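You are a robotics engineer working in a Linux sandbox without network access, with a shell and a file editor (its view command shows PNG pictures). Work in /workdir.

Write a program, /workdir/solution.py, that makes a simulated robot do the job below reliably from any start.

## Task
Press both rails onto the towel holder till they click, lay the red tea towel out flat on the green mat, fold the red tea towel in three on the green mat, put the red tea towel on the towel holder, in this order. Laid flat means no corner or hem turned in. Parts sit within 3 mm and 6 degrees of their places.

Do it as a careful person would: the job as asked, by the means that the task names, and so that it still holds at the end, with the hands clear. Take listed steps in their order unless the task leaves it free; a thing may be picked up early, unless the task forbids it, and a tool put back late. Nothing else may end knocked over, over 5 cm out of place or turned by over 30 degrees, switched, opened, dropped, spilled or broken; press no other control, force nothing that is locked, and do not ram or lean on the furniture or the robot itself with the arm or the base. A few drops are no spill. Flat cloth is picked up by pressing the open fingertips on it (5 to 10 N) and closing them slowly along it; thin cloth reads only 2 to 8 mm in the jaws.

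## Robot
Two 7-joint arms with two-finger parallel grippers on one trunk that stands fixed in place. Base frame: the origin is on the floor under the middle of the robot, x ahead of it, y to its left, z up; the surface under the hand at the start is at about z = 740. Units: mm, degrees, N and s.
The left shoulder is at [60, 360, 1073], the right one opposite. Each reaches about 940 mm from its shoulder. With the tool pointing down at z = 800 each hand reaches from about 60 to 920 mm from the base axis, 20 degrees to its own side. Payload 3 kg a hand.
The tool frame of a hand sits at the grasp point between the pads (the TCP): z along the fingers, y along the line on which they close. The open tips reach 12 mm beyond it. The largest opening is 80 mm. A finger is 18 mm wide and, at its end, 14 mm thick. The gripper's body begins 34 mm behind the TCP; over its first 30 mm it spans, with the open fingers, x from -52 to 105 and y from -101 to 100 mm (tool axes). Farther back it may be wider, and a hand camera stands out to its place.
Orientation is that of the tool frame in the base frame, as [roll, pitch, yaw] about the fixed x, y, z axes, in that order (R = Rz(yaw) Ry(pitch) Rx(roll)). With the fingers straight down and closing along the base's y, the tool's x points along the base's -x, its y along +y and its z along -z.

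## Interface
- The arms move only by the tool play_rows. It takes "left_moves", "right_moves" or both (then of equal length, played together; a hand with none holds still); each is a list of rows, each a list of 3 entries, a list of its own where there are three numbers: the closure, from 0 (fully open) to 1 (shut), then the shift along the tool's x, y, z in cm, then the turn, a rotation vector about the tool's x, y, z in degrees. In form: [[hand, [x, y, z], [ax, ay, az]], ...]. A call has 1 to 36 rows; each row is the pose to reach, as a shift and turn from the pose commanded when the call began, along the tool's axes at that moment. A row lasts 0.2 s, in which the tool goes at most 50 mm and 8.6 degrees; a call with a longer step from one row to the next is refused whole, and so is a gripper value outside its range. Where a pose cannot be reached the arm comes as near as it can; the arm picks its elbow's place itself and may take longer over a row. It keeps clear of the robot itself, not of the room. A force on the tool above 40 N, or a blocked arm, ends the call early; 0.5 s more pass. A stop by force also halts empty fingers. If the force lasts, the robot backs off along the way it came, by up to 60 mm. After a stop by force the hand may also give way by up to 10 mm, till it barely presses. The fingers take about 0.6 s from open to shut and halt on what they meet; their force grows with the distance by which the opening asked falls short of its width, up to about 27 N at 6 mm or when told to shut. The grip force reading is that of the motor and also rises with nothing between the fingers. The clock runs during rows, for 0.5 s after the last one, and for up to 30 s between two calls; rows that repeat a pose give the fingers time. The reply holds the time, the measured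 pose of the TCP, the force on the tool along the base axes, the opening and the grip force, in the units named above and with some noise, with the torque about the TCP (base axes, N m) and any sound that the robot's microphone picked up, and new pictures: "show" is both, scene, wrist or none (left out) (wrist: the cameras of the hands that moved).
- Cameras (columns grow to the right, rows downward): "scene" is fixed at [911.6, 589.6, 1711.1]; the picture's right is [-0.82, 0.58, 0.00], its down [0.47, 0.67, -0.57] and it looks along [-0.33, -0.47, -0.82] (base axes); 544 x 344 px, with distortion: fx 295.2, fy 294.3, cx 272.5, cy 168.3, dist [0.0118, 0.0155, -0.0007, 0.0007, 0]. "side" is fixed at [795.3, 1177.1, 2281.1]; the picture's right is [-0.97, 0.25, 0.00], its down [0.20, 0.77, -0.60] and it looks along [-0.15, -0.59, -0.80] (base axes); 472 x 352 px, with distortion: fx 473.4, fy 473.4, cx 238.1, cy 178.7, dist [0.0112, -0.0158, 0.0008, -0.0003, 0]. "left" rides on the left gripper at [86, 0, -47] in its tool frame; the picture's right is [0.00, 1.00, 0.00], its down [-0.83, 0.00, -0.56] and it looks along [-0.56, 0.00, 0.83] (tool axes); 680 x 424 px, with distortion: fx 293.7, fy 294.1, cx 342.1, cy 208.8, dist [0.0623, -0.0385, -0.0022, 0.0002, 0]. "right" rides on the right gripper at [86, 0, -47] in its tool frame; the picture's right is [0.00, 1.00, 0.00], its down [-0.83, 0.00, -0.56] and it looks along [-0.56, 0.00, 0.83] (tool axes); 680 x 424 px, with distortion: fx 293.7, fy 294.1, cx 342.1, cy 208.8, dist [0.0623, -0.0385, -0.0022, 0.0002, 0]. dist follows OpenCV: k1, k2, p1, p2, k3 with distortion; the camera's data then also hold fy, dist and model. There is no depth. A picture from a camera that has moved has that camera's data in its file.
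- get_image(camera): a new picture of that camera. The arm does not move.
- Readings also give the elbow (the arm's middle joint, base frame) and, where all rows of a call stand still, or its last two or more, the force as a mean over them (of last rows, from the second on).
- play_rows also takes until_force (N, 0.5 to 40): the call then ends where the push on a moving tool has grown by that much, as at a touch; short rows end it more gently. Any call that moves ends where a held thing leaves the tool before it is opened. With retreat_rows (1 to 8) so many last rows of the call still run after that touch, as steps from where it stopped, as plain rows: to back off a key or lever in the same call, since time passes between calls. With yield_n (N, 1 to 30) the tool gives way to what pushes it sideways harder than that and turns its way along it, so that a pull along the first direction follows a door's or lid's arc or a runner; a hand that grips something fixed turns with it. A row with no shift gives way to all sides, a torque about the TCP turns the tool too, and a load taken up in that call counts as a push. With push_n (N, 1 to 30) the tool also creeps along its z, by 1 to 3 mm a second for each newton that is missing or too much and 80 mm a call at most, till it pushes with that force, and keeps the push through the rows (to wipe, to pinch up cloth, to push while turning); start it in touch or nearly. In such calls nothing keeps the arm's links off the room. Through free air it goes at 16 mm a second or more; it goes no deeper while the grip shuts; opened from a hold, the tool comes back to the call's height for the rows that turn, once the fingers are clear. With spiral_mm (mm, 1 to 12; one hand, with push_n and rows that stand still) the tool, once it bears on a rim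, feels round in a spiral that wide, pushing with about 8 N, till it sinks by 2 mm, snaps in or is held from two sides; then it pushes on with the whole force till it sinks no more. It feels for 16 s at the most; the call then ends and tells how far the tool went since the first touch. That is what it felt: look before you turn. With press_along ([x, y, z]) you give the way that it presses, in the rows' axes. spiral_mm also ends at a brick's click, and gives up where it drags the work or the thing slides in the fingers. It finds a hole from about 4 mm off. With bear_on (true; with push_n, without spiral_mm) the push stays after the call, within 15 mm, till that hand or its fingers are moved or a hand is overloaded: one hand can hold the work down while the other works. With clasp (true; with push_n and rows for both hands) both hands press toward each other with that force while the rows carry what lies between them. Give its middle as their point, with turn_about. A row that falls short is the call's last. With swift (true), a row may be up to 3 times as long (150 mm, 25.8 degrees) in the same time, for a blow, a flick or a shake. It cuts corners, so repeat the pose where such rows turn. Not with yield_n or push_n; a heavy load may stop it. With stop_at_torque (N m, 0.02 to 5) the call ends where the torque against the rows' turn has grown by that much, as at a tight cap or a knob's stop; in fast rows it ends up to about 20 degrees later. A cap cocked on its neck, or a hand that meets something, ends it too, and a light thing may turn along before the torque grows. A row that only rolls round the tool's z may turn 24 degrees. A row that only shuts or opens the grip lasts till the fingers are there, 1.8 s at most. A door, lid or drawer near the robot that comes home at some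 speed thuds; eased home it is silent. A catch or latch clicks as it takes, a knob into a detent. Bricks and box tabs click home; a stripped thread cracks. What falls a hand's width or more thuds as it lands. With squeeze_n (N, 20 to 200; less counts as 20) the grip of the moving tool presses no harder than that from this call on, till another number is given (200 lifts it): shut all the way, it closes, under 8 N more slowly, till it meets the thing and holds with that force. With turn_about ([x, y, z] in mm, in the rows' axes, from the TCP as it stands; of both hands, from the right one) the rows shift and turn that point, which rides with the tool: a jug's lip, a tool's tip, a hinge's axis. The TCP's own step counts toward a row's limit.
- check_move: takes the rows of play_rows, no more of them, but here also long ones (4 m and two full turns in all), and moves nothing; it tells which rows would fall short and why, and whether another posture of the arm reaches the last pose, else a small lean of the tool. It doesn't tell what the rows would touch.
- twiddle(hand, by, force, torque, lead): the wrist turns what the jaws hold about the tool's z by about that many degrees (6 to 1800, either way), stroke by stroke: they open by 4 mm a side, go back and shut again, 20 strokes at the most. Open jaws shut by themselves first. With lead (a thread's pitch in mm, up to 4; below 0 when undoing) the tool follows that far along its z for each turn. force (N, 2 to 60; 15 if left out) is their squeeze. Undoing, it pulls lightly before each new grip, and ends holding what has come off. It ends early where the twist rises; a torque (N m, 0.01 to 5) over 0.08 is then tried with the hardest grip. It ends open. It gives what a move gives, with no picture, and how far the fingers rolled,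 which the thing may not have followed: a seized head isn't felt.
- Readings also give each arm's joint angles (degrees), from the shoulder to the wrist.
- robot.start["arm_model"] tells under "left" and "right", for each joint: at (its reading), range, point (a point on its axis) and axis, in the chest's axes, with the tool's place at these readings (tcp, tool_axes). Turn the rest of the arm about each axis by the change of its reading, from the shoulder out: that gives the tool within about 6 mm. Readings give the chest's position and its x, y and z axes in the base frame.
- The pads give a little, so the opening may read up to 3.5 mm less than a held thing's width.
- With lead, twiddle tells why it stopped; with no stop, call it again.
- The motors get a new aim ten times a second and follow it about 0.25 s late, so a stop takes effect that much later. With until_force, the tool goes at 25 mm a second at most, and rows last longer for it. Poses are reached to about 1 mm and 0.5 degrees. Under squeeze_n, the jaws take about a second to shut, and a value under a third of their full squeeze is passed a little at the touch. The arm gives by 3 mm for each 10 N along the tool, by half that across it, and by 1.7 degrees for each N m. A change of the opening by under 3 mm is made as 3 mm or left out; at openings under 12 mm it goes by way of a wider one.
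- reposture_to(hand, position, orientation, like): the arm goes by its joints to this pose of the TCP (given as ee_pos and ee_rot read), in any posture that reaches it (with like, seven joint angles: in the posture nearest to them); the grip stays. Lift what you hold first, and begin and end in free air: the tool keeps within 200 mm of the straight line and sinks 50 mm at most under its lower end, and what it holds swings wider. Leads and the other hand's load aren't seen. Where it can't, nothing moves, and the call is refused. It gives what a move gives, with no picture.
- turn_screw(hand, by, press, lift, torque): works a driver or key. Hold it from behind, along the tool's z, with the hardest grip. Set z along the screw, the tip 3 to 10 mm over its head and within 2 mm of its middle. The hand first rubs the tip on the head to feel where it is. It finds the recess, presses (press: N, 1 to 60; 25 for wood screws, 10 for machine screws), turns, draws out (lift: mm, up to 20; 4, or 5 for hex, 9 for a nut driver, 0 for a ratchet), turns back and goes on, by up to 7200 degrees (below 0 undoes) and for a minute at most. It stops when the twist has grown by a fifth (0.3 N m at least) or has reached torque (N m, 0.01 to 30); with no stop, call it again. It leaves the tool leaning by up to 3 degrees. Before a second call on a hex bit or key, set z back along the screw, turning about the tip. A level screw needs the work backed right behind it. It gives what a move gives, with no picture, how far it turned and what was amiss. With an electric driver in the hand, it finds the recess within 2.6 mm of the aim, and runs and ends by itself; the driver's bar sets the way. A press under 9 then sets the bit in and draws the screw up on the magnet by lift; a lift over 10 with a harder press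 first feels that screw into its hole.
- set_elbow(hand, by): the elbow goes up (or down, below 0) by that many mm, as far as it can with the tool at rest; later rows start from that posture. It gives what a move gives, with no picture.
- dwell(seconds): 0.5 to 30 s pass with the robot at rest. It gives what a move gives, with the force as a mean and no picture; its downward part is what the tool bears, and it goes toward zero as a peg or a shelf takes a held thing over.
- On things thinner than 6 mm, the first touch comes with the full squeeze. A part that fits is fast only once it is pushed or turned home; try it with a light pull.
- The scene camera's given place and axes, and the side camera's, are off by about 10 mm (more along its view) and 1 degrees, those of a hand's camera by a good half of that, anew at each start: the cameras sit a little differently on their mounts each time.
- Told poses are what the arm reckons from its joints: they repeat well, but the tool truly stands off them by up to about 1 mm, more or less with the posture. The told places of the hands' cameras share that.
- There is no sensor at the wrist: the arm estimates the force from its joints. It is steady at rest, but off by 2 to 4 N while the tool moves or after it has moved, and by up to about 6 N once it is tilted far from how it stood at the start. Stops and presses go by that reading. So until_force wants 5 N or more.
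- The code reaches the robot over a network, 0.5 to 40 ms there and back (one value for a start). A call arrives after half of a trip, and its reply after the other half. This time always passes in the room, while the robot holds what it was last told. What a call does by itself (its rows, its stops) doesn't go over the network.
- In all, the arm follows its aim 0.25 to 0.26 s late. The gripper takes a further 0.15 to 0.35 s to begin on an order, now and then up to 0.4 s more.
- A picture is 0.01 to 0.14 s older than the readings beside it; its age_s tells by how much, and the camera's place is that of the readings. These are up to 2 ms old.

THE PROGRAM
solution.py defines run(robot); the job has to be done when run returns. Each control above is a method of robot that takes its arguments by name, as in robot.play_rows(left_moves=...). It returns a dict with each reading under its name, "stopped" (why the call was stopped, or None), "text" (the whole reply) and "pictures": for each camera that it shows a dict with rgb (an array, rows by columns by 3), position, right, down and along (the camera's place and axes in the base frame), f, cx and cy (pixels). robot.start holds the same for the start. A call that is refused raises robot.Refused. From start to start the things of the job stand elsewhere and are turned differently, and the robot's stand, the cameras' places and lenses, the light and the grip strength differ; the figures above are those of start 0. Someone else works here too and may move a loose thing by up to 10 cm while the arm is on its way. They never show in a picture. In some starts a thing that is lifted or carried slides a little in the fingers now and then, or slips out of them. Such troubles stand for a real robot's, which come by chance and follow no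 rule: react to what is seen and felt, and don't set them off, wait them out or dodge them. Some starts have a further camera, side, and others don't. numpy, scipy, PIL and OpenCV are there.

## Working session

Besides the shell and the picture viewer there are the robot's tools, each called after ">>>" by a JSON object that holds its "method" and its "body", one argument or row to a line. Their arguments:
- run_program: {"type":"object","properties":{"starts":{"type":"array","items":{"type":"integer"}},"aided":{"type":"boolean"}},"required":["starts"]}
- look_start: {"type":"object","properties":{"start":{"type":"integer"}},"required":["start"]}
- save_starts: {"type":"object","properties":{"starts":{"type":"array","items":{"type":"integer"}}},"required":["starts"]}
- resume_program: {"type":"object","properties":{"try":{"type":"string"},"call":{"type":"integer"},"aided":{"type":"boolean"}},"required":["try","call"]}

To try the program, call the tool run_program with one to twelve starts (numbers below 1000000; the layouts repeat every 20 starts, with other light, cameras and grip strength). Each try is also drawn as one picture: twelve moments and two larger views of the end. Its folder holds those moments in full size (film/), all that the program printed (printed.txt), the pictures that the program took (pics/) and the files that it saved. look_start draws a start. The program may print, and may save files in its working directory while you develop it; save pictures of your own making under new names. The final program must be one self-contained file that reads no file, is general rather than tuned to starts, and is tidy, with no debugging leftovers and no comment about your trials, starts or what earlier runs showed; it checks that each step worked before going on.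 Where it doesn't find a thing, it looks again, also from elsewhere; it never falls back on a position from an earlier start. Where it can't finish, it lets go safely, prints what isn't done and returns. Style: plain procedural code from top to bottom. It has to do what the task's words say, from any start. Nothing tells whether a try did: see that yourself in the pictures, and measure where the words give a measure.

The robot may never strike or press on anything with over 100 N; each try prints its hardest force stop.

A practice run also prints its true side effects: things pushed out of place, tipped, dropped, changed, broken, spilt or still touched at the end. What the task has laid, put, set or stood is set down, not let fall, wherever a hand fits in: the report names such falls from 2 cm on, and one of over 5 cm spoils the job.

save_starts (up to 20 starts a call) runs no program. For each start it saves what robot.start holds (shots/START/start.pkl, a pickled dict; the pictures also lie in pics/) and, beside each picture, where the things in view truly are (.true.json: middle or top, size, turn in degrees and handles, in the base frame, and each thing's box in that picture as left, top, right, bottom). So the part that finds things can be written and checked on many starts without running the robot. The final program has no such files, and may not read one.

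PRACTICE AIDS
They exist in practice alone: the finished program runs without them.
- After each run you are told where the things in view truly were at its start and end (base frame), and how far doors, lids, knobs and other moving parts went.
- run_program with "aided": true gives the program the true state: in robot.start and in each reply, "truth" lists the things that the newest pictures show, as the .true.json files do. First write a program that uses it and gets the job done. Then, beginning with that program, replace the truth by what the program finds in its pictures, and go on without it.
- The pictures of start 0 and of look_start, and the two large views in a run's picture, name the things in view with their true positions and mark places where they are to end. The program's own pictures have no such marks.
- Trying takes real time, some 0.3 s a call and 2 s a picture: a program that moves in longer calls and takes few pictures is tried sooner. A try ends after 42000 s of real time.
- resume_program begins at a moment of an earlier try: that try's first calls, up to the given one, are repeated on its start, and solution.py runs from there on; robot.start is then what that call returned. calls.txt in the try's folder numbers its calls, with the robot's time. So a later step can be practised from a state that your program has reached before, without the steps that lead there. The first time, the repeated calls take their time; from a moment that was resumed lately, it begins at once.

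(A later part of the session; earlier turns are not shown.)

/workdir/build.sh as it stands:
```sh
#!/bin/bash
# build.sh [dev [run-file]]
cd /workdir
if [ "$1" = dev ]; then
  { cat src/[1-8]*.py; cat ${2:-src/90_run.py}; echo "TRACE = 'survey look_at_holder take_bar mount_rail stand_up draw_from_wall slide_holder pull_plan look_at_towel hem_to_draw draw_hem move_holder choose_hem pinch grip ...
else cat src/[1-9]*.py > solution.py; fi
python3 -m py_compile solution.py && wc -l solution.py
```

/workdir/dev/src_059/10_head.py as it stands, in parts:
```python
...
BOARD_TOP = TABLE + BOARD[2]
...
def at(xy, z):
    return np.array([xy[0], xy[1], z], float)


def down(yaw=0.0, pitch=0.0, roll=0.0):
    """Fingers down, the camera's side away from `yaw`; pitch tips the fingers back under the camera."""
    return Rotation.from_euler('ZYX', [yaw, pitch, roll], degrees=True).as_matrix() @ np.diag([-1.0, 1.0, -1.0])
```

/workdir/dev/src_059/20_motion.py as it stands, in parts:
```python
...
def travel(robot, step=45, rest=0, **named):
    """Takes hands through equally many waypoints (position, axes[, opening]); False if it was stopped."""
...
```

```bash
cd /workdir; ./build.sh; cat src/90_run.py; cat src/50_cloth_vision.py
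```

```text
1596 solution.py
# ---------------------------------------------------------------- the job

def stow_towel(robot, towel):
    """Slides the holder back beside the folded towel and lays that on it; returns how the towel lies then."""
    short = max(state['home'][1] + holder_reach()[1] + 20 - towel['rim'][:, 1].min(), 0)
    if not move_holder(robot, state['home'] + short * unit(state['board']['xy'] - state['home'])):
        return None
    for _ in range(3):
        towel = look_at_towel(robot, towel['xy'], 'right')
        if not towel or not lies_folded(towel, 25) or off_mat(towel) > 30:
            break
        carried = carry_stack(robot, towel)
        put_down(robot)
        if carried:
            look_at_holder(robot)
            return look_at_towel(robot, state['board']['xy'], 'right', BOARD_TOP + 6)
    return towel


def do_job(robot):
    """Goes through the steps in their order; returns what is left undone, or None."""
    if not survey(robot):
        return 'the mat or the holder was not found, so nothing was begun'
    if not mount_rails(robot):
        return 'the rails are not both clicked on; the towel was not begun'
    if not move_holder(robot, clear_place()):
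        return 'the holder could not be slid clear of the mat; the towel was not begun'
    undone, xy, failures = 'the towel is not folded in three and on the holder', state['mat']['xy'] + [0, MAT[1] / 2], 0
    for _ in range(6):
        towel = spread_towel(robot, xy)
        if not towel:
            undone = 'the towel is not laid flat, folded or on the holder'
            break
        kinked = not lies_flat(towel, 0)
        folded = fold_towel(robot, towel, failures)
        failures += not folded
        put_down(robot)
        xy = state['mat']['xy']
        towel = folded and look_at_towel(robot, xy + [0, 60])
        if towel and lies_folded(towel) and off_mat(towel) < 2:
            towel = stow_towel(robot, towel)
            if not towel:
                break
            if lies_folded(towel, 25) and on_holder(towel):
                undone = 'the tip of a corner stayed turned in when the towel was laid out' if kinked else None
                break
            xy = towel['xy']
    astray = np.linalg.norm(state['board']['xy'] - state['home']) > 35
    if (astray or state['popped']) and not move_holder(robot, state['home'] if astray else state['board']['xy']):
        return (undone + '; ' if undone else '') + 'the holder is not back in its place with both rails on'
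    return undone


def run(robot):
    state.clear()
    state.update(readings=robot.start, opening={hand: 80 for hand in HANDS}, clicks=0, clicked=set(), popped=False,
                 cramped=CRAMPED, rails=[], tints={}, mount={hand: np.zeros(6) for hand in HANDS})
    try:
        undone = do_job(robot)
    except robot.Refused as refusal:
        undone = f'the job broke off at a refused move ({refusal})'
    put_down(robot)
    go(robot, **{hand: parked(hand) for hand in HANDS})
    print(f'Not done: {undone}.' if undone else 'Done: both rails clicked on, the towel folded in three and on the holder.')
# ---------------------------------------------------------------- seeing the towel

def spot_towel(view, z=TABLE + 2):
    """The towel from above: its patch, its rim and the run of its stripes."""
    middle = state['mat']['xy']
    grid = plan_grid(middle + [3 - FRONT, -660], middle + [480, 640], 1.5)
    level = levels(view, grid, z)
    red = cv2.morphologyEx((level < RED).astype(np.uint8), cv2.MORPH_OPEN, disc(3))
    patches = blobs(cv2.morphologyEx(red, cv2.MORPH_CLOSE, disc(13)), 2500)
    if not patches:
        return None
    mask = patches[0]
    blue = np.nan_to_num(plan(view, 'logs', grid, z)[..., 2])
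    core = cv2.erode(red, disc(5)).astype(np.float32)
    red_blue = cv2.blur(blue * core, (31, 31)) / np.maximum(cv2.blur(core, (31, 31)), 1e-3)
    white = (blue > red_blue + 1.0) & (level < 0.25)
    mask = mask | (white & (cv2.dilate(mask.astype(np.uint8), disc(11)) > 0))
    mask = cv2.morphologyEx(mask.astype(np.uint8), cv2.MORPH_CLOSE, disc(5))
    contour = max(cv2.findContours(mask, cv2.RETR_EXTERNAL, cv2.CHAIN_APPROX_NONE)[0], key=len)
    mask = cv2.fillPoly(np.zeros_like(mask), [contour], 1)
    rim = grid[contour[:, 0, 1], contour[:, 0, 0]]
    run = np.r_[0, np.cumsum(np.linalg.norm(np.diff(rim, axis=0), axis=1))]
    rim = np.stack([np.interp(np.arange(0, run[-1], 2.0), run, rim[:, k]) for k in (0, 1)], 1)
    slope = np.gradient(smooth(np.nan_to_num(level)))
    points = grid[mask > 0]
    return {'grid': grid, 'mask': mask, 'rim': rim, 'points': points, 'xy': points.mean(0),
            'opened': len(points) * 1.5 ** 2 / (LONG * SHORT), 'level': level, 'paleness': blue - red_blue,
            'stripes': -(slope[0] + 1j * slope[1]) ** 2 * cv2.erode(mask, disc(7)),
            'cut_off': np.isnan(level[cv2.dilate(mask, disc(7)) > 0]).sum() > 20}


def cells_of(towel, points):
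    cells = np.rint((points - towel['grid'][0, 0]) / 1.5).astype(int)
    return (np.clip(cells[..., 0], 0, towel['mask'].shape[0] - 1), np.clip(cells[..., 1], 0, towel['mask'].shape[1] - 1))


def stripe_run(towel, xy, radius):
    """Heading of the stripes round a place, and how well they agree on it (0 to 1)."""
    near = towel['points'][np.linalg.norm(towel['points'] - xy, axis=1) < radius]
    votes = towel['stripes'][cells_of(towel, near)]
    return np.degrees(np.angle(votes.sum())) / 2, abs(votes.sum()) / (np.abs(votes).sum() + 1e-9)


def true_corners(towel):
    """Corners of the rim where one hem runs with the stripes and the other across them, the squarest first.

    `along` leads along the long hem and `inward` along the short one.
    """
    rim = towel['rim']
    back, ahead = np.roll(rim, 18, 0) - rim, np.roll(rim, -18, 0) - rim
    sharpness = np.sum(back * ahead, 1) / (np.linalg.norm(back, axis=1) * np.linalg.norm(ahead, axis=1) + 1e-9)
    corners = []
    for k in np.argsort(-sharpness):
        if sharpness[k] < -0.5:
            break
        around = np.roll(rim, 26 - k, 0)[:53]
        if sharpness[k] < np.roll(sharpness, 10 - k)[:21].max():
            continue
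        middles = [around[:22].mean(0), around[31:].mean(0)]
        sides = [np.linalg.eigh(np.cov(part.T))[1][:, 1] for part in (around[:22], around[31:])]
        sides = [side * np.sign(side @ (middle - rim[k])) for side, middle in zip(sides, middles)]
        if abs(sides[0] @ sides[1]) > 0.5:
            continue
        xy = middles[0] + sides[0] * np.linalg.solve(np.c_[sides[0], -sides[1]], middles[1] - middles[0])[0]
        inside = xy + 28 * (sides[0] + sides[1])
        if not towel['mask'][cells_of(towel, inside)] or np.linalg.norm(xy - rim[k]) > 9:
            continue
        beyond = xy + np.array([20 * sides[0] - 6 * sides[1], 20 * sides[1] - 6 * sides[0]])
        if np.isnan(towel['level'][cells_of(towel, beyond)]).any():
            continue
        stripes, agreement = stripe_run(towel, inside, 30)
        long, short = sorted(sides, key=lambda side: -abs(side @ way(stripes)))
        misfit = abs(nearest_turn(heading(long) - stripes, 0)) + abs(nearest_turn(heading(short) - stripes - 90, 0))
        if misfit < KINKED and agreement > 0.55:
            inward = way(heading(long) + 90) * np.sign(way(heading(long) + 90) @ short)
            corners.append({'xy': xy, 'along': long, 'inward': inward, 'misfit': misfit})
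    return sorted(corners, key=lambda corner: corner['misfit'])


def is_whole(towel, end):
    """Whether the long hem shows at this end; turned under, it leaves a stripe too near the rim."""
    edge = towel['rim'][np.argmin(np.linalg.norm(towel['rim'] - end['xy'] - 40 * end['along'], axis=1))]
    band = edge + np.arange(9, 21)[:, None, None] * end['inward'] + np.arange(-9, 10, 3)[:, None] * end['along']
    return end['misfit'] < MISSING and towel['paleness'][cells_of(towel, band)].mean(1).max() < 0.6


def outline_box(towel):
    """Middle, length, width and heading of the smallest rectangle round the towel."""
    middle, size, angle = cv2.minAreaRect(towel['rim'].astype(np.float32))
    return np.array(middle), max(size), min(size), angle + 90 * (size[1] > size[0])


def off_mat(towel):
    """By how much the towel stands out over the mat's edge."""
    mat = state['mat']
    local = (towel['rim'] - mat['xy']) @ np.array([way(mat['yaw']), way(mat['yaw'] + 90)]).T
    return (np.abs(local) - mat['size'][:2] / 2).max()


def hem_ends(towel, corners, side):
    """The left and right end of the near (-1) or far (1) long hem of a towel that lies about along y.

    An end is a true corner if one shows there, else the outermost point, described like one.
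    """
    along = way(nearest_turn(stripe_run(towel, towel['xy'], LONG)[0], 90))
    outward = side * way(heading(along) - 90)
    ends = []
    for way_out in (along, -along):
        tip = towel['rim'][np.argmax(towel['rim'] @ (way_out + 1.5 * outward))]
        fitting = [corner for corner in corners if corner['along'] @ way_out < -0.85 and corner['inward'] @ outward < -0.85
                   and np.linalg.norm(corner['xy'] - tip) < 110]
        near = towel['rim'][np.linalg.norm(towel['rim'] - tip, axis=1) < 55]
        squared = sum(axis * (near @ axis).max() for axis in (way_out, outward))
        lacking = np.linalg.norm(near - squared, axis=1).min()
        xy, misfit = (squared, KINKED - 10 * (lacking < 9)) if lacking < 21 else (tip, MISSING)
        ends.append(fitting[0] if fitting else {'xy': xy, 'along': -way_out, 'inward': -outward, 'misfit': misfit})
    return ends


def hem_from(towel, corner, corners):
    """Both ends of the hem that leads along from a true corner into the rest of the towel."""
    offsets = towel['rim'] - corner['xy']
    tip = towel['rim'][np.argmax(offsets @ corner['along'] - 0.5 * np.abs(offsets @ corner['inward']))]
    back = unit(corner['xy'] - tip)
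    fitting = [other for other in corners if np.linalg.norm(other['xy'] - tip) < 30 and other['along'] @ back > 0.8]
    inward = unit(corner['inward'] - (corner['inward'] @ back) * back)
    return [corner, fitting[0] if fitting else {'xy': tip, 'along': back, 'inward': inward, 'misfit': MISSING}]


def lies_on_top(towel, ends, angle):
    """Whether the stripes beside a hem keep their angle to it for most of its length, so that no other layer covers it."""
    hem = ends[1]['xy'] - ends[0]['xy']
    runs = [stripe_run(towel, ends[0]['xy'] + s * hem + 26 * ends[0]['inward'], 22) for s in np.linspace(0.12, 0.88, 9)]
    return sum(agreement > 0.4 and abs(nearest_turn(run - heading(hem) - angle, 0)) < 25 for run, agreement in runs) > 6


def lies_flat(towel, kinks):
    """Whether all four corners show, that many at most with a kinked tip, and each hem is whole."""
    corners = true_corners(towel)
    ends = hem_ends(towel, corners, -1) + hem_ends(towel, corners, 1)
    spans = sorted(np.linalg.norm(a['xy'] - b['xy']) for a, b in itertools.combinations(ends, 2))
    return (all(is_whole(towel, end) for end in ends) and sum(end['misfit'] == KINKED for end in ends) <= kinks
            and spans[0] > SHORT - 27 and spans[2] > LONG - 27 and towel['opened'] > 0.91)


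def lies_folded(towel, give=0):
    """Whether the outline is that of a third of the towel, give or take that much more for an end that was held."""
    _, length, breadth, _ = outline_box(towel)
    return (SHORT - 22 - give < length < SHORT + 22 and LONG / 3 - 18 < breadth < LONG / 3 + 25
            and towel['opened'] * LONG * SHORT > 0.85 * (length - give) * breadth)


def on_holder(towel):
    return np.all(np.abs(on_board(towel['rim'])).max(0) < [BOARD[0] / 2 + 25, SEAT])


def look_at_towel(robot, xy, hand='left', z=TABLE + 2):
    """The whole towel, seen from above its middle; it is sought all over the table if need be."""
    elsewhere = [state['mat']['xy'] + [0, y] for y in (0, 330, -330)]
    towel = None
    for _ in range(5):
        towel = spot_towel(look(robot, hand, xy, 0, 470), z)
        if towel and np.linalg.norm(towel['xy'] - xy) < (45 if towel['cut_off'] else 110):
            break
        if not towel and not elsewhere:
            break
        xy = towel['xy'] if towel else elsewhere.pop(0)
        hand = 'left' if xy[1] > -130 else 'right'
    return towel


def work_place():
    """Where the towel is spread: on the mat, or farther out if the hands would be cramped at its near hem."""
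    return np.array([max(state['mat']['xy'][0], 575), state['mat']['xy'][1]])


def holder_aside():
    return state['board']['xy'][1] < clear_place()[1] + 35


def clear_of_holder(xy, yaw):
    """Whether a hand that pinches there keeps its fingers off the board and its body off the rails."""
    board = state['board']
    local = (np.reshape(xy, (-1, 2)) - board['xy']) @ np.array([way(board['yaw']), way(board['yaw'] + 90)]).T
    clear = np.all(np.abs(local) < [105, 45], 1) | np.any(np.abs(local) > np.array(BOARD[:2]) / 2 + 48, 1)
    return clear & ~over_rails(xy, yaw, 62)


def pinch_poses(spots):
    """For each hand the pose with its fingertips on the cloth at (xy, yaw), and by how much reach and room fall short."""
    options = {hand: [pose(hand)] for hand in HANDS if holds(hand)}
    for hand, (xy, yaw) in spots.items():
        touch = at(xy, surface(xy) + 4)
        options[hand] = [(touch - 12 * axes[:, 2] + [0, 0, 9 * abs(axes[2, 0])], axes)
                         for _, axes in pitchings(hand, touch, yaw)]
    poses, miss = easiest(options)
    return {hand: poses[hand] for hand in spots}, miss


def pinch_spot(towel, hand, wanted, yaw, freedom=0):
    """The place and yaw nearest to the wanted ones at which both open fingertips land on cloth."""
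    near = towel['points'][np.linalg.norm(towel['points'] - wanted, axis=1) < 130][::3]
    best = None
    for turn in np.arange(-freedom, freedom + 1, 15):
        tips = np.array([a * way(yaw + turn) + b * way(yaw + turn + 90) for a in (-7, 7) for b in (-37, -31, 0, 31, 37)])
        fits = towel['mask'][cells_of(towel, near[:, None] + tips)].all(1) & clear_of_holder(near, yaw + turn) & may_press(hand, near)
        costs = np.where(fits, np.linalg.norm(near - wanted, axis=1) + 0.08 * abs(turn), np.inf)
        if fits.any() and (best is None or costs.min() < best[0]):
            spot = near[costs.argmin()], yaw + turn
            if within_turn(hand, *spot) and pinch_poses({hand: spot})[1] < 13:
                best = costs.min(), spot


def tip_spot(towel, hand, tip, depth):
    """Where one hand can pinch the towel at a point of its rim, or None."""
    tip = towel['rim'][np.argmin(np.linalg.norm(towel['rim'] - tip, axis=1))]
    inward = unit(towel['points'][np.linalg.norm(towel['points'] - tip, axis=1) < 60].mean(0) - tip)
    spot = pinch_spot(towel, hand, tip + depth * inward, easy_yaw(hand, tip), 75)
    return spot if spot and clear_of_other(hand, spot[0]) else None


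def first_tip(towel, spurned):
    """A hand and the tip it can pinch that is likeliest a corner of one layer, or None.

    Shape and stripes decide, and tips on the left, away from the holder, are preferred.
    """
    rim = towel['rim']
    sharpness = np.linalg.norm(rim - (np.roll(rim, 22, 0) + np.roll(rim, -22, 0)) / 2, axis=1)
    tips = [(sharpness[k], rim[k]) for k in range(len(rim)) if sharpness[k] == np.roll(sharpness, 8 - k)[:17].max()]
    tips += [(36 - corner['misfit'] / 2, corner['xy']) for corner in true_corners(towel)]
    tips.sort(key=lambda tip: -tip[0] - 60 * stripe_run(towel, tip[1], 130)[1] - 0.1 * np.linalg.norm(tip[1] - towel['xy'])
              - 0.12 * tip[1][1])
    for (_, tip), hand in itertools.product(tips, HANDS):
        spot = all(np.linalg.norm(tip - xy) > 70 for xy in spurned) and tip_spot(towel, hand, tip, 5)
        if spot and np.linalg.norm(spot[0] - tip) < 70:
            return hand, tip
    return None


def visible_hems(towel):
    """The two ends and the full length of each hem that shows; the short ones count only while much is still bunched."""
    corners = true_corners(towel)
    crosswise = [dict(corner, along=corner['inward'], inward=corner['along']) for corner in corners]
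    hems = [(hem_from(towel, corner, corners), LONG) for corner in corners if corner['misfit'] < 18]
    hems += [(hem_from(towel, corner, crosswise), SHORT) for corner in crosswise if towel['opened'] < OPEN + 0.1]
    hems = [(ends, length) for ends, length in hems if towel['opened'] > BUNCHED and lies_on_top(towel, ends, 90 * (length == SHORT))]
    hems += [(hem_ends(towel, corners, side), LONG) for side in (-1, 1) if towel['opened'] > OPEN]
    return [(ends, length) for ends, length in hems if 0.65 * length < np.linalg.norm(ends[0]['xy'] - ends[1]['xy']) < length + 15]


def choose_hem(towel, last_way):
    """Pinches at both ends of the hem that is fittest to lay the towel from, its length and the way along x, or None.

    The pinches gather the other hems, and the way keeps the same face up.
    """
    choices = []
    for (ends, length), order in itertools.product(visible_hems(towel), (1, -1)):
        ends = ends[::order]
        hem = ends[0]['xy'] - ends[1]['xy']
        facing = nearest_turn(heading(hem) - 90, 0, 360)
        onward = -np.sign(ends[0]['inward'] @ way(facing))
        if abs(facing) > 115 or length == SHORT and onward > 0:
            continue
        wanted = [end['xy'] + 10 * end['along'] + 41 * end['inward'] for end in ends]
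        spots = {hand: pinch_spot(towel, hand, xy, heading(end['along'])) for hand, xy, end in zip(HANDS, wanted, ends)}
        if all(spots.values()) and pinch_poses(spots)[1] < 20:
            astray = max(np.linalg.norm(spot[0] - xy) for spot, xy in zip(spots.values(), wanted))
            merit = min(np.linalg.norm(hem), length - 30) - astray / 2 - sum(end['misfit'] for end in ends) - pinch_poses(spots)[1]
            if length == LONG:
                merit -= 150 * (onward == last_way) + 10 * onward + 20 * sum(not is_whole(towel, end) for end in ends)
            if astray < 90:
                choices.append((merit + 100 * (length == SHORT), spots, length, onward))
    return max(choices, key=lambda choice: choice[0])[1:] if choices else None


def hem_to_draw(towel, middle, last_way):
    """Where to press on the long hem that lies farthest inside its place round a middle, and the shifts to take it there.

    Pressing would fix a hem that is turned under, so only a whole one counts.
    """
    yaw, corners, choices = state['mat']['yaw'], true_corners(towel), []
    for side in (-1, 1):
        ends = hem_ends(towel, corners, side)
        hem = ends[0]['xy'] - ends[1]['xy']
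        if np.linalg.norm(hem) > LONG - 25 and abs(heading(hem) - 90) < 20 and all(is_whole(towel, end) for end in ends):
            place = middle + side * (SHORT / 2 + 4) * way(yaw)
            place[1] = np.clip(place[1], *np.mean([end['xy'][1] for end in ends]) + [-30, 30])
            shifts = {hand: place + out * np.linalg.norm(hem) / 2 * way(yaw + 90) - end['xy']
                      for hand, end, out in zip(HANDS, ends, (1, -1))}
            spots = {hand: (end['xy'] + 62 * end['along'] + 12 * end['inward'], heading(hem) - 90) for hand, end in zip(HANDS, ends)}
            room = side * np.mean([shift[0] for shift in shifts.values()])
            if room > 8 and towel['opened'] > OPEN:
                choices.append((room + 60 * (side == -last_way), spots, shifts))
    return max(choices, key=lambda choice: choice[0])[1:] if choices else None


def fold_pinches(towel):
    """Pairs of pinches at both long hems, a third of the way along them, the easiest first."""
    middle, length, _, angle = outline_box(towel)
    across, choices = way(nearest_turn(angle + 90, 0)), []
    for third in (middle - length / 6 * way(angle), middle + length / 6 * way(angle)):
        strip = (towel['points'][np.abs((towel['points'] - third) @ way(angle)) < 5] - third) @ across
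        near, far = third + strip.min() * across, third + strip.max() * across
        for order in (1, -1):
            spots = {hand: pinch_spot(towel, hand, xy + 10 * way_in, heading(way_in))
                     for hand, (xy, way_in) in zip(HANDS[::order], ((near, across), (far, -across)))}
            if all(spot and abs((spot[0] - third) @ way(angle)) < 8 for spot in spots.values()):
                choices.append((pinch_poses(spots)[1] + order * (near[1] + far[1]) / 200, spots))
    return [spots for _, spots in sorted(choices, key=lambda choice: choice[0])]
```

```bash
cd /workdir; cat src/10_head.py; cat dev/rel.py dev/variants.py; ls runs/060_start167 runs/060_start167/*; cat runs/060_start167/printed.txt | tail -30
```

```text
"""Mounts the rails on the towel holder, spreads and folds the tea towel, and lays it on the holder.

Lengths are in mm and angles in degrees, in the robot's base frame.
"""
import itertools

import cv2
import numpy as np
from scipy.optimize import least_squares
from scipy.spatial.transform import Rotation

TABLE = 740.0
MAT = (340.0, 510.0, 0.0)           # sizes: along a thing's own axis, across it, height
BOARD = (310.0, 220.0, 14.0)
BAR = (220.0, 18.0, 18.0)
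BOARD_TOP = TABLE + BOARD[2]
FOOT = 30.0                         # a rail's bar stands on two feet of this height
BAR_HEIGHT = BOARD_TOP + FOOT + BAR[2] / 2
SEATED = BAR_HEIGHT - 6             # the tool's height when it holds a mounted rail
SEAT = 100.0                        # from the holder's axis to a row of pegs
FEELING = [(0, 0, 0), (0, 1.7, 0), (0, -1.7, 0), (1.7, 0, 0), (-1.7, 0, 0), (0, 0, 1), (0, 0, -1), (1.7, 1.7, 0),
           (-1.7, -1.7, 0), (1.7, -1.7, 0), (-1.7, 1.7, 0), (0, 3.4, 0), (0, -3.4, 0), (3.4, 0, 0), (-3.4, 0, 0)]
FEET = 70.0                         # from a rail's middle to its feet
WALL = 640.0                        # how far the table reaches to the right of the mat's middle
FRONT = 215.0                       # and how far toward the robot
FROM_INSIDE = 80.0                  # yaws round this one keep the right wrist away from the wall
LONG, SHORT = 450.0, 280.0          # the towel's hems
FOLDING = [(0, 296), (160, 140), (112, 127), (68, 92), (42, 50), (33, 23)]      # from the lowest hem: onward, up
HANGING = {LONG: (-310, 280), SHORT: (-410, 415)}           # of a held hem, from its last place: onward, up
LANDING = [(-30, 59), (-56, 26), (-60, 19), (0, 19)]
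DIAGONAL_LAY = [(-295, 300), (0, 50), (0, 17)]
STIFF = 450.0                       # nearer to its shoulder than this an arm hardly gives, so it feels its way down
CRAMPED = 385.0                     # nearer to its shoulder than this a hand presses only if nothing else can be gripped
APART = 215.0                       # a hand that works alone keeps at least this far from the other
PATIENCE = 3000.0                   # seconds after which the towel isn't taken up anew
BUNCHED = 0.41                      # share of the towel that shows while its corners are still several layers thick
OPEN = 0.6                          # share of the towel that shows once only its hems are still amiss
KINKED, MISSING = 30, 60            # misfits given to a corner that lacks only its tip, and to one that doesn't show
ONE_LAYER = 3.3                     # the jaws read less than this on a pinch of a single layer
RED = -1.15                         # tint level below which the towel begins
HANDS = ('left', 'right')
CAMERAS_OUT = {'left': -90, 'right': 90}      # yaws of two hands that hold cloth side by side
SHOULDER = {'left': np.array([60.0, 360.0, 1073.0]), 'right': np.array([60.0, -360.0, 1073.0])}
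UPPER_ARM_ROLL = {'left': 90, 'right': 45}    # past this the elbow swings out, on the right toward the wall
USUAL_POSTURE = {'left': [-20, -25, 0, 140, 0, 65, -20], 'right': [0, -25, 0, 140, 0, 65, 0]}

state = {}                          # latest readings, grip orders and camera corrections


# ---------------------------------------------------------------- geometry

def unit(v):
    v = np.asarray(v, float)
    return v / max(np.linalg.norm(v), 1e-9)


def heading(v):
    return float(np.degrees(np.arctan2(v[1], v[0])))


def way(angle):
    return np.array([np.cos(np.radians(angle)), np.sin(np.radians(angle))])


def nearest_turn(angle, wanted, period=180):
    return (angle - wanted + period / 2) % period - period / 2 + wanted


def at(xy, z):
    return np.array([xy[0], xy[1], z], float)


def down(yaw=0.0, pitch=0.0, roll=0.0):
    """Fingers down, the camera's side away from `yaw`; pitch tips the fingers back under the camera."""
    return Rotation.from_euler('ZYX', [yaw, pitch, roll], degrees=True).as_matrix() @ np.diag([-1.0, 1.0, -1.0])


# rel.py VARIANT : dev build that resumes just before lay_end
import sys, subprocess
src = '''
LIMIT = 1500
CLOSE = False
VARIANT = %r
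def snap(robot, tag):
    r = robot.get_image(camera='right'); _D['p'] = _D.get('p', 0) + 1
    T = [t for t in r.get('truth') or [] if t['name'] == 'red tea towel']
    im = r['pictures']['right']['rgb'][..., ::-1].copy()
    if T:
        cs = [np.r_[on_board(np.array(c[:2])) * _D['sign'], c[2] - 754].round().astype(int).tolist() for c in T[0]['own_corners']]
        _log('SNAP', VARIANT, tag, 'top %%d' %% (T[0]['top_z'] - 754), T[0]['lies_open'], sorted(cs), 'w', gap('right'))
        tag += ' top %%d open %%.2f' %% (T[0]['top_z'] - 754, T[0]['lies_open'])
    cv2.putText(im, VARIANT + ' ' + tag, (4, 22), 0, .7, (0, 0, 0), 2); cv2.imwrite('p%%02d.png' %% _D['p'], im)
    return r
def run(robot):
    state.update(readings=robot.start, opening={'left': 14, 'right': 0}, clicks=0, clicked=set(), popped=False, cramped=CRAMPED, rails=[], tints={}, mount={h: np.zeros(6) for h in HANDS})
    T = [t for t in robot.get_image(camera='scene')['truth'] if t['name'] == 'towel holder'][0]
    state['board'] = B = make_box((T.get('centre') or T['top'])[:2], 747, T['yaw'] + 90, BOARD, 0, 0)
    position, axes = pose('right'); yaw = yaw_of(axes)
    onward = way(nearest_turn(yaw + 90, heading(B['xy'] - position[:2]))); _D['sign'] = np.sign(onward @ way(B['yaw']))
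    end = position[:2] + 216 * onward
    _log('end', on_board(end), gap('right'))
    def P(on, z, width=0, pitch=8, roll=0):
        return at(end + on * onward, BOARD_TOP + z), down(yaw, pitch, roll * np.sign(onward @ way(yaw + 90))), width
    def rows(*r, **o): play(robot, {'right': [P(*x) for x in r]}, **o)
    def route(*r, step=25, rest=1): travel(robot, step=step, rest=rest, right=[P(*x) for x in r])
    exec(VARIANTS[VARIANT.rstrip('*')], dict(globals(), **locals(), see=lambda tag: VARIANT.endswith('*') and snap(robot, tag)))
    travel(robot, rest=2, right=[viewpoint('right', B['xy'] + 30 * onward, yaw, 260)])
    snap(robot, 'final')
''' % sys.argv[1] + open('/workdir/dev/variants.py').read()
open('/tmp/resume_run.py', 'w').write(src)
subprocess.run(['/workdir/build.sh', 'dev', '/tmp/resume_run.py'])
VARIANTS = dict(
V0='''
route((-45,59,0,0),(-12,33,0,5),(0,19)); see('down')
rows((0,19,70)); see('open')
rows((4,20,70),(12,21,70),(20,22,70),(20,22,70)); see('swept')
rows((26,37,70),(42,47,70),(50,89,70))
''',
AIR45='''
route((-35,70,0,0),(0,45)); see('down')
rows((0,45,80)); see('open')
rows((10,52,80),(20,70,80),(25,100,80))
''',
)
runs/060_start167/calls.txt
runs/060_start167/film.png
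runs/060_start167/joints.txt
runs/060_start167/log.txt
runs/060_start167/p01.png
runs/060_start167/p02.png
runs/060_start167/p03.png
runs/060_start167/p04.png
runs/060_start167/printed.txt
runs/060_start167/solution.py

runs/060_start167:
calls.txt
film
film.png
joints.txt
log.txt
p01.png
p02.png
p03.png
p04.png
pics
printed.txt
solution.py

runs/060_start167/film:
00_0s.png
01_21s.png
02_39s.png
03_56s.png
04_76s.png
05_96s.png
06_122s.png
07_145s.png
08_173s.png
09_207s.png
10_251s.png
11_286s.png

runs/060_start167/pics:
157_scene.json
157_scene.png
159_right.json
159_right.png
161_right.json
161_right.png
163_right.json
163_right.png
166_right.json
166_right.png
```

```bash
cd /workdir; cat src/20_motion.py; tail -25 runs/059_start167/calls.txt
```

```text
# ---------------------------------------------------------------- moving

def pose(hand):
    readings = state['readings']
    return (np.array(readings[hand + '_ee_pos'], float),
            Rotation.from_euler('xyz', readings[hand + '_ee_rot'], degrees=True).as_matrix())


def gap(hand):
    return state['readings'][hand + '_width']


def holds(*hands):
    return all(gap(hand) > 1.0 and state['opening'][hand] == 0 for hand in hands)


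def spare_reach(hand, position, axes):
    """How much farther the arm could stretch or fold at this pose of the tool."""
    arm = position - 207 * axes[:, 2] - SHOULDER[hand]
    along = arm @ axes[:, 2]
    wrist = np.hypot(np.linalg.norm(arm - along * axes[:, 2]) - 88, along)
    return min(705 - wrist, wrist - 255)


def may_press(hand, xy):
    return np.linalg.norm(xy - SHOULDER[hand][:2], axis=-1) > state['cramped']


def clear_of_other(hand, xy):
    other = HANDS[hand == 'left']
    place, room = (pose(other)[0], APART) if holds(other) else (parked(other)[0], APART + 35)
    return np.linalg.norm(xy - place[:2]) > room


def easy_yaw(hand, xy):
    """The yaw at which the wrist is near the middle of its range."""
    return heading(xy[:2] - SHOULDER[hand][:2]) + (-30 if hand == 'left' else 30)


def within_turn(hand, xy, yaw):
    return abs(nearest_turn(yaw - easy_yaw(hand, xy), 0, 360)) < 148


def yaw_of(axes):
    return heading(axes[:2, 1]) - 90


def spun(axes, angle):
    return Rotation.from_euler('z', angle, degrees=True).as_matrix() @ axes


def leanings(hand, position, yaw):
    """Poses with the fingers down but pointing more and more outward or inward."""
    outward = unit(position[:2] - SHOULDER[hand][:2])
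    return [(position, Rotation.from_rotvec([lean * outward[1], -lean * outward[0], 0], degrees=True).as_matrix() @ down(yaw))
            for lean in sorted(range(-30, 46, 5), key=abs)]


def over_rails(xy, yaw, camera_side=116):
    """Whether the gripper's body, out to that far on the camera's side, is over a rail with the fingers at these places."""
    over = np.zeros(np.size(xy) // 2, bool)
    for rail, along in itertools.product(state['rails'], np.linspace(-BAR[0] / 2, BAR[0] / 2, 9)):
        offset = np.reshape(xy, (-1, 2)) - rail['xy'] - along * way(rail['yaw'])
        over |= (offset @ way(yaw) > -64) & (offset @ way(yaw) < camera_side) & (np.abs(offset @ way(yaw + 90)) < 113)
    return over


def pitchings(hand, position, yaw):
    """Poses with the fingertips level and the hand pitched more and more, as far as table and rails allow."""
    cramped = position[2] < 780 and over_rails(position[:2], yaw)[0]
    return [(position, down(yaw, pitch)) for pitch in (0, -5, 5, -10, 10, -15, 15, -19, 20, 25, 30) if pitch > 15 or not cramped]


def arm_shape(hand, position, axes):
    """The wrist's bend at this pose with the elbow up, and rows of middle and radius that stand for arm and gripper."""
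    flange = position - 207 * axes[:, 2]
    arm = flange - SHOULDER[hand]
    outward = unit(arm - (arm @ axes[:, 2]) * axes[:, 2])
    wrist = flange - 88 * outward
    line, length = unit(wrist - SHOULDER[hand]), np.clip(np.linalg.norm(wrist - SHOULDER[hand]), 150, 715)
    along = (327 ** 2 - 393 ** 2 + length ** 2) / (2 * length)
    elbow = SHOULDER[hand] + along * line + np.sqrt(327 ** 2 - along ** 2) * unit([0, 0, 1] - line[2] * line)
    inner = np.cross(axes[:, 2], outward) * (1 if hand == 'left' else -1)
    balls = [(elbow + s * (wrist - elbow) + aside * inner, radius) for s, aside, radius in
             ((0, 0, 70), (0.2, 0, 62), (0.4, 15, 62), (0.55, 65, 42), (0.7, 80, 38), (0.85, 80, 42), (1, 80, 52), (1, 0, 52))]
    balls += [(position - back * axes[:, 2], 46) for back in (115, 160, 205, 250)]
    balls += [(position + axes @ [x, y, -62], 35) for x, y in ((0, -70), (0, -25), (0, 25), (0, 70), (72, 0), (-22, 0))]
    return (heading([(wrist - elbow) @ axes[:, 2], (wrist - elbow) @ outward]) - 12,
            np.array([np.r_[middle, radius] for middle, radius in balls]))


def arm_gap(one, other):
    return (np.linalg.norm(one[:, None, :3] - other[:, :3], axis=2) - one[:, None, 3] - other[:, 3]).min()


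def easiest(options):
    """Of each hand's poses the first that lie within reach and keep the arms apart, and by how much they miss that.

    A nearly straight wrist and an elbow behind the shoulder are avoided too, since the arm may swing round there.
    """
    rated = [[(min(spare_reach(hand, *option) - 8, 0), rank, *arm_shape(hand, *option), option)
              for rank, option in enumerate(poses)] for hand, poses in options.items()]
    best = None
    for choice in itertools.product(*rated):
        misses, ranks, bends, balls, poses = zip(*choice)
        miss = sum(misses) + (min(arm_gap(*balls) - 35, 0) if len(balls) == 2 else 0)
        merit = miss - 0.1 * sum(ranks) + 0.1 * sum(min(bend - 14, 0) for bend in bends)
        merit += 0.04 * sum(min(shape[0, 0] - 75, 0) for shape in balls)
        if best is None or merit > best[0]:
            best = merit, dict(zip(options, poses)), -miss
    return best[1:]


def leaning(hand, position, yaw):
    return easiest({hand: leanings(hand, position, yaw)})[0][hand]


def pitched(hand, position, yaw):
    return easiest({hand: pitchings(hand, position, yaw)})[0][hand]


def play(robot, rows, **options):
    """Plays rows of (position, axes, opening) in the base frame, one list for each hand that moves."""
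    moves = {}
    for hand, poses in rows.items():
        start, axes = pose(hand)
        moves[hand + '_moves'] = [[float(1 - opening / 80), ((position - start) @ axes / 10).tolist(),
                                   Rotation.from_matrix(axes.T @ turned).as_rotvec(degrees=True).tolist()]
                                  for position, turned, opening in poses]
    reply = state['readings'] = robot.play_rows(**moves, **options)
    for hand, poses in rows.items():
        state['opening'][hand] = poses[-1][2]
    heard = ' '.join(line for line in reply['text'].splitlines() if line.startswith('heard'))
    state['clicks'] += 'snap' in heard or 'click' in heard
    state['popped'] |= 'pop' in heard
    return not reply['stopped']


def travel(robot, step=45, rest=0, **named):
    """Takes hands through equally many waypoints (position, axes[, opening]); False if it was stopped."""
    routes = {hand: named.pop(hand) for hand in HANDS if hand in named}
    last = {hand: pose(hand) + (state['opening'][hand],) for hand in routes}
    rows = {hand: [] for hand in routes}
    for goals in zip(*routes.values()):
        goals = {hand: (tuple(goal) + last[hand][2:])[:3] for hand, goal in zip(routes, goals)}
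        shifts = {hand: goal[0] - last[hand][0] for hand, goal in goals.items()}
        turns = {hand: Rotation.from_matrix(last[hand][1].T @ goal[1]).as_rotvec() for hand, goal in goals.items()}
        count = int(0.99 + max(max(np.linalg.norm(shifts[hand]) / step, np.degrees(np.linalg.norm(turns[hand])) / 8)
                               for hand in routes))
        for hand, goal in goals.items():
            rows[hand] += [(last[hand][0] + s * shifts[hand],
                            last[hand][1] @ Rotation.from_rotvec(s * turns[hand]).as_matrix(), goal[2])
                           for s in np.arange(1, count + 1) / count]
        last = goals
    rows = {hand: poses + [last[hand]] * max(rest, not poses) for hand, poses in rows.items()}
    if not play(robot, {hand: poses[:36] for hand, poses in rows.items()}, **named):
        return False
    remaining = {hand: poses[36:] for hand, poses in rows.items() if len(poses) > 36}
    return not remaining or travel(robot, 49, **remaining, **named)


def lift_off(robot, hands):
    """Takes the fingertips off what they press on, slowly at first so that it doesn't spring."""
    here = {hand: pose(hand) + (state['opening'][hand],) for hand in hands}
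    play(robot, {hand: [(position + [0, 0, rise], axes, opening) for rise in (1.5, 3, 5, 12, 40, 80)]
                 for hand, (position, axes, opening) in here.items()})


def let_go(robot, hands, opening=50, rise=70):
    here = {hand: pose(hand) for hand in hands}
    play(robot, {hand: [(position, axes, opening)] for hand, (position, axes) in here.items()})
    travel(robot, **{hand: [(position + [0, 0, 15], axes), (position + [0, 0, rise], axes)]
                     for hand, (position, axes) in here.items()})


def press_and_slide(robot, touch, axes, shift, opening, force):
    """Presses the right fingertips on a thing and slides it over the table."""
    if not go_alone(robot, 'right', (touch + [0, 0, 90], axes, opening)):
        return
    travel(robot, right=[(touch + [0, 0, 12], axes)])
    travel(robot, step=4, until_force=6, right=[(touch - [0, 0, 8], axes)])
    position = pose('right')[0]
    steps = np.r_[0, 0, 0, np.linspace(0, 1, 2 + min(int(np.linalg.norm(shift) / 10), 28)), 1, 1]
    play(robot, {'right': [(position + s * at(shift, 0), axes, opening) for s in steps]}, push_n=force)
    lift_off(robot, ['right'])


def parked(hand):
    return at((440, 480 if hand == 'left' else -370), 1030), down(0, 25), 14


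def viewpoint(hand, xy, yaw, height):
    """The pose from which the hand's camera sees a place on the table past the nearly shut fingers."""
    for pitch in range(23, -26, -4):
        axes = down(yaw, pitch)
        sight = axes @ [-0.39, 0, 0.92]
        position = at(xy, TABLE) + sight * height / sight[2] - axes @ [86, 0, -47]
        if spare_reach(hand, position, axes) > 10:
            break
    return position, axes, 14


def raise_elbow(robot, hand):
    """Brings an elbow that has swung out sideways back over the arm."""
    outward = unit(pose(hand)[0][:2] - SHOULDER[hand][:2])
    elbow = np.array(state['readings'][hand + '_elbow'])[:2] - SHOULDER[hand][:2]
    if abs(elbow @ [-outward[1], outward[0]]) > 140:
        state['readings'] = robot.set_elbow(hand=hand, by=250)


def unroll(robot, hand, upper_limit=180):
    """Parks an empty hand by way of its joints if its forearm has rolled over or its upper arm past a limit; True if it did."""
    joints = state['readings'][hand + '_joint angles']
    if abs(joints[4]) < 115 and abs(joints[2]) < upper_limit or holds(hand):
        return False
    position, axes = pose(hand)
    if position[2] < 895:
        travel(robot, **{hand: [(at(position, 900), axes)]})
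    position, axes, _ = parked(hand)
    try:
        state['readings'] = robot.reposture_to(hand=hand, position=position.tolist(), like=USUAL_POSTURE[hand],
                                               orientation=Rotation.from_matrix(axes).as_euler('xyz', degrees=True).tolist())
    except robot.Refused:
        return False
    return True


def drawn_apart(places):
    """The two hands' places, moved out to their own sides till one arm can pass the other."""
    left, right = places['left'], places['right']
    low = min(right[1], max((left[1] + right[1]) / 2 - 170, -400))
    return {hand: np.array([max(places[hand][0], 370), y, places[hand][2]])
            for hand, y in zip(HANDS, (max(left[1], low + 340), low))}


def route_between(goals):
    """Waypoints to one pose for each hand: above the rails, clear of each other and with the wrists within their range."""
    starts = {hand: at(pose(hand)[0], max(pose(hand)[0][2], 850)) for hand in goals}
    leaving, nearing = starts, {hand: at(goal[0], max(goal[0][2], 850)) for hand, goal in goals.items()}
    if len(goals) == 2:
        leaving, nearing = drawn_apart(leaving), drawn_apart(nearing)
    routes = {}
    for hand, goal in goals.items():
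        position, axes = pose(hand)
        turn = (nearest_turn(yaw_of(goal[1]), easy_yaw(hand, goal[0]), 360)
                - nearest_turn(yaw_of(axes), easy_yaw(hand, position), 360))
        halfway = Rotation.from_matrix([spun(axes, turn / 2), spun(goal[1], -turn / 2)]).mean().as_matrix()
        routes[hand] = [(starts[hand], axes), (leaving[hand], axes), ((leaving[hand] + nearing[hand]) / 2, halfway, goal[2]),
                        (nearing[hand], goal[1]), goal]
    return routes


def go(robot, **goals):
    """Moves empty hands to one pose each; False if they didn't get there."""
    for hand in goals:
        unroll(robot, hand, UPPER_ARM_ROLL[hand])
    for _ in range(2):
        arrived = travel(robot, rest=1, **route_between(goals))
        for hand in goals:
            raise_elbow(robot, hand)
        if not any([unroll(robot, hand) for hand in goals]):
            break
    return arrived and all(np.linalg.norm(pose(hand)[0] - goal[0]) < 25 for hand, goal in goals.items())


def go_alone(robot, hand, goal):
    """Moves one hand to a pose while the other, unless it holds something, stands aside."""
    other = HANDS[hand == 'left']
    if holds(other) or np.linalg.norm(pose(other)[0] - parked(other)[0]) < 30:
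        return go(robot, **{hand: goal})
    return go(robot, **{hand: goal, other: parked(other)})


def photo(robot, hand):
    return make_view(robot.get_image(camera=hand)['pictures'][hand], hand, *pose(hand), gap(hand))


def look(robot, hand, xy, yaw, height):
    go_alone(robot, hand, viewpoint(hand, xy, yaw, height))
    return photo(robot, hand)


108 235.8 s play_rows
109 239.3 s play_rows
110 239.4 s get_image
111 242.4 s play_rows
112 245.5 s play_rows
113 250.8 s play_rows
114 252.4 s play_rows
115 254.4 s play_rows
116 254.4 s get_image
117 257.2 s play_rows
118 257.2 s get_image
119 259.9 s play_rows
120 261.2 s play_rows
121 266.5 s play_rows
122 268.1 s play_rows
123 275.9 s play_rows
124 276.8 s play_rows
125 278.1 s play_rows
126 281.5 s play_rows
127 283.6 s play_rows
128 285.7 s play_rows
129 285.8 s get_image
130 288.1 s play_rows
131 288.2 s get_image
132 290.3 s play_rows
```

```bash
cd /workdir; cat runs/060_start167/log.txt; tail -15 runs/060_start167/calls.txt; python3 -c "
import cv2,numpy as np,glob
ims=[cv2.imread(f) for f in sorted(glob.glob('runs/060_start167/p0*.png'))]
cv2.imwrite('/tmp/a.png',np.vstack([np.hstack(ims[:2]),np.hstack(ims[2:4])]))"
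```

```text
 276.8    0 end [20.44060651 -0.7030344 ] 4.5
 280.4   14 SNAP V0* down top 43 0.31 [[-200, -42, -13], [-186, 75, 1], [55, -44, 4], [65, 33, 20]] w 4.5
 281.7   20 SNAP V0* open top 25 0.32 [[-200, -42, -13], [-186, 75, 0], [54, -43, 1], [59, 55, 11]] w 69.6
 283.0   24 SNAP V0* swept top 29 0.34 [[-200, -42, -13], [-186, 75, 0], [64, -49, 1], [64, 68, 14]] w 69.6
 285.8   27 SNAP V0* final top 30 0.34 [[-200, -42, -13], [-186, 75, 0], [64, -49, 1], [65, 69, 14]] w 14.3
120 261.2 s play_rows
121 266.5 s play_rows
122 268.1 s play_rows
123 275.9 s play_rows
124 276.8 s play_rows
125 276.8 s get_image
126 280.4 s play_rows
127 280.4 s get_image
128 281.7 s play_rows
129 281.7 s get_image
130 283.0 s play_rows
131 283.1 s get_image
132 284.2 s play_rows
133 285.8 s play_rows
134 285.8 s get_image
```

View /tmp/a.png

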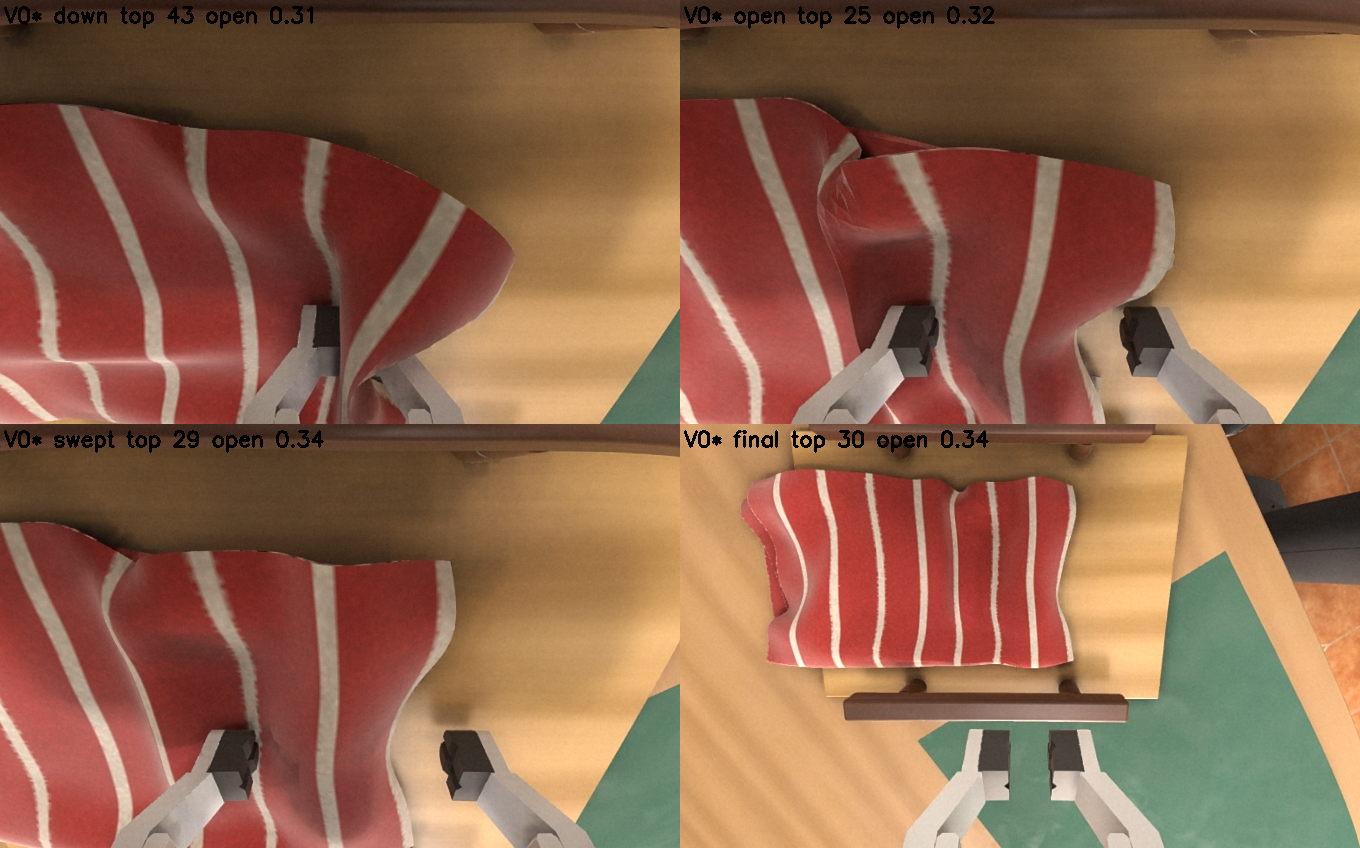

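```bash
cd /workdir; python3 - <<'E'
s=open('dev/rel.py').read()
s=s.replace("end = position[:2] + 216 * onward","end = position[:2] + 292 * onward\n    travel(robot, step=25, right=[(at(end - 216 * onward, BOARD_TOP + 226), down(yaw))])")
open('dev/rel.py','w').write(s)
E
cat > /tmp/show.py <<'E'
import cv2,numpy as np,glob,sys
ims=[]
for d in sys.argv[1:]:
    ims+=[cv2.imread(f) for f in sorted(glob.glob(f'/workdir/runs/{d}*/p[0-9]*.png'))]
    print(''.join(l for l in open(glob.glob(f'/workdir/runs/{d}*/log.txt')[0]) if 'SNAP' in l))
n=2 if len(ims)<=4 else 3
while len(ims)%n: ims.append(ims[0]*0)
im=np.vstack([np.hstack(ims[i:i+n]) for i in range(0,len(ims),n)])
if n==3: im=cv2.resize(im,None,fx=.75,fy=.75,interpolation=cv2.INTER_AREA)
cv2.imwrite('/tmp/a.png',im)
E
python3 dev/rel.py 'V0*'
```

```text
1650 solution.py
```

>>> {"method": "resume_program", "body": {
  "try": "059_start167",
  "call": 124,
  "aided": true
}}

```text
start 167: the program ran to its end; ended at 287 s after 11 calls; force stops 0; side effects: none; picture: runs/061_start167/film.png
truly, at the start (base frame, mm): towel holder middle [583.0, -304.0, 754.0], turned 60.0 degrees; side rail middle [601.0, -273.0, 778.0], turned 60.0 degrees; side rail middle [565.0, -335.0, 778.0], turned 60.0 degrees; red tea towel middle [558.0, 433.0, 764.0], its own corners [[584.0, 412.0, 741.0], [638.0, 341.0, 762.0], [479.0, 461.0, 772.0], [617.0, 555.0, 743.0]], 20% lying open; green mat top [570.0, 45.0, 740.0], turned -90.0 degrees; towel holder top [583.0, -304.0, 754.0], turned 60.0 degrees
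truly, at the end (base frame, mm): towel holder middle [585.0, -302.0, 754.0], turned 57.0 degrees; side rail middle [640.0, -219.0, 778.0], turned 57.0 degrees; side rail middle [530.0, -386.0, 778.0], turned 57.0 degrees; red tea towel middle [579.0, -296.0, 760.0], its own corners [[516.0, -177.0, 755.0], [727.0, -348.0, 756.0], [637.0, -427.0, 765.0], [429.0, -270.0, 757.0]], 35% lying open; green mat top [570.0, 45.0, 740.0], turned -90.0 degrees; towel holder top [585.0, -302.0, 754.0], turned 57.0 degrees
```

```bash
cd /workdir; python3 /tmp/show.py 061
```

```text
 281.5   21 SNAP V0* down top 43 0.32 [[-144, -39, 2], [-112, 77, 11], [125, -62, 1], [140, 32, 17]] w 4.5
 282.8   26 SNAP V0* open top 31 0.35 [[-144, -39, 2], [-112, 77, 11], [126, -67, 1], [148, 58, 3]] w 69.6
 284.2   29 SNAP V0* swept top 31 0.35 [[-144, -39, 2], [-112, 77, 11], [126, -67, 1], [148, 58, 3]] w 69.6
 287.1   32 SNAP V0* final top 31 0.35 [[-144, -39, 2], [-112, 77, 11], [126, -67, 1], [148, 58, 3]] w 14.3
```

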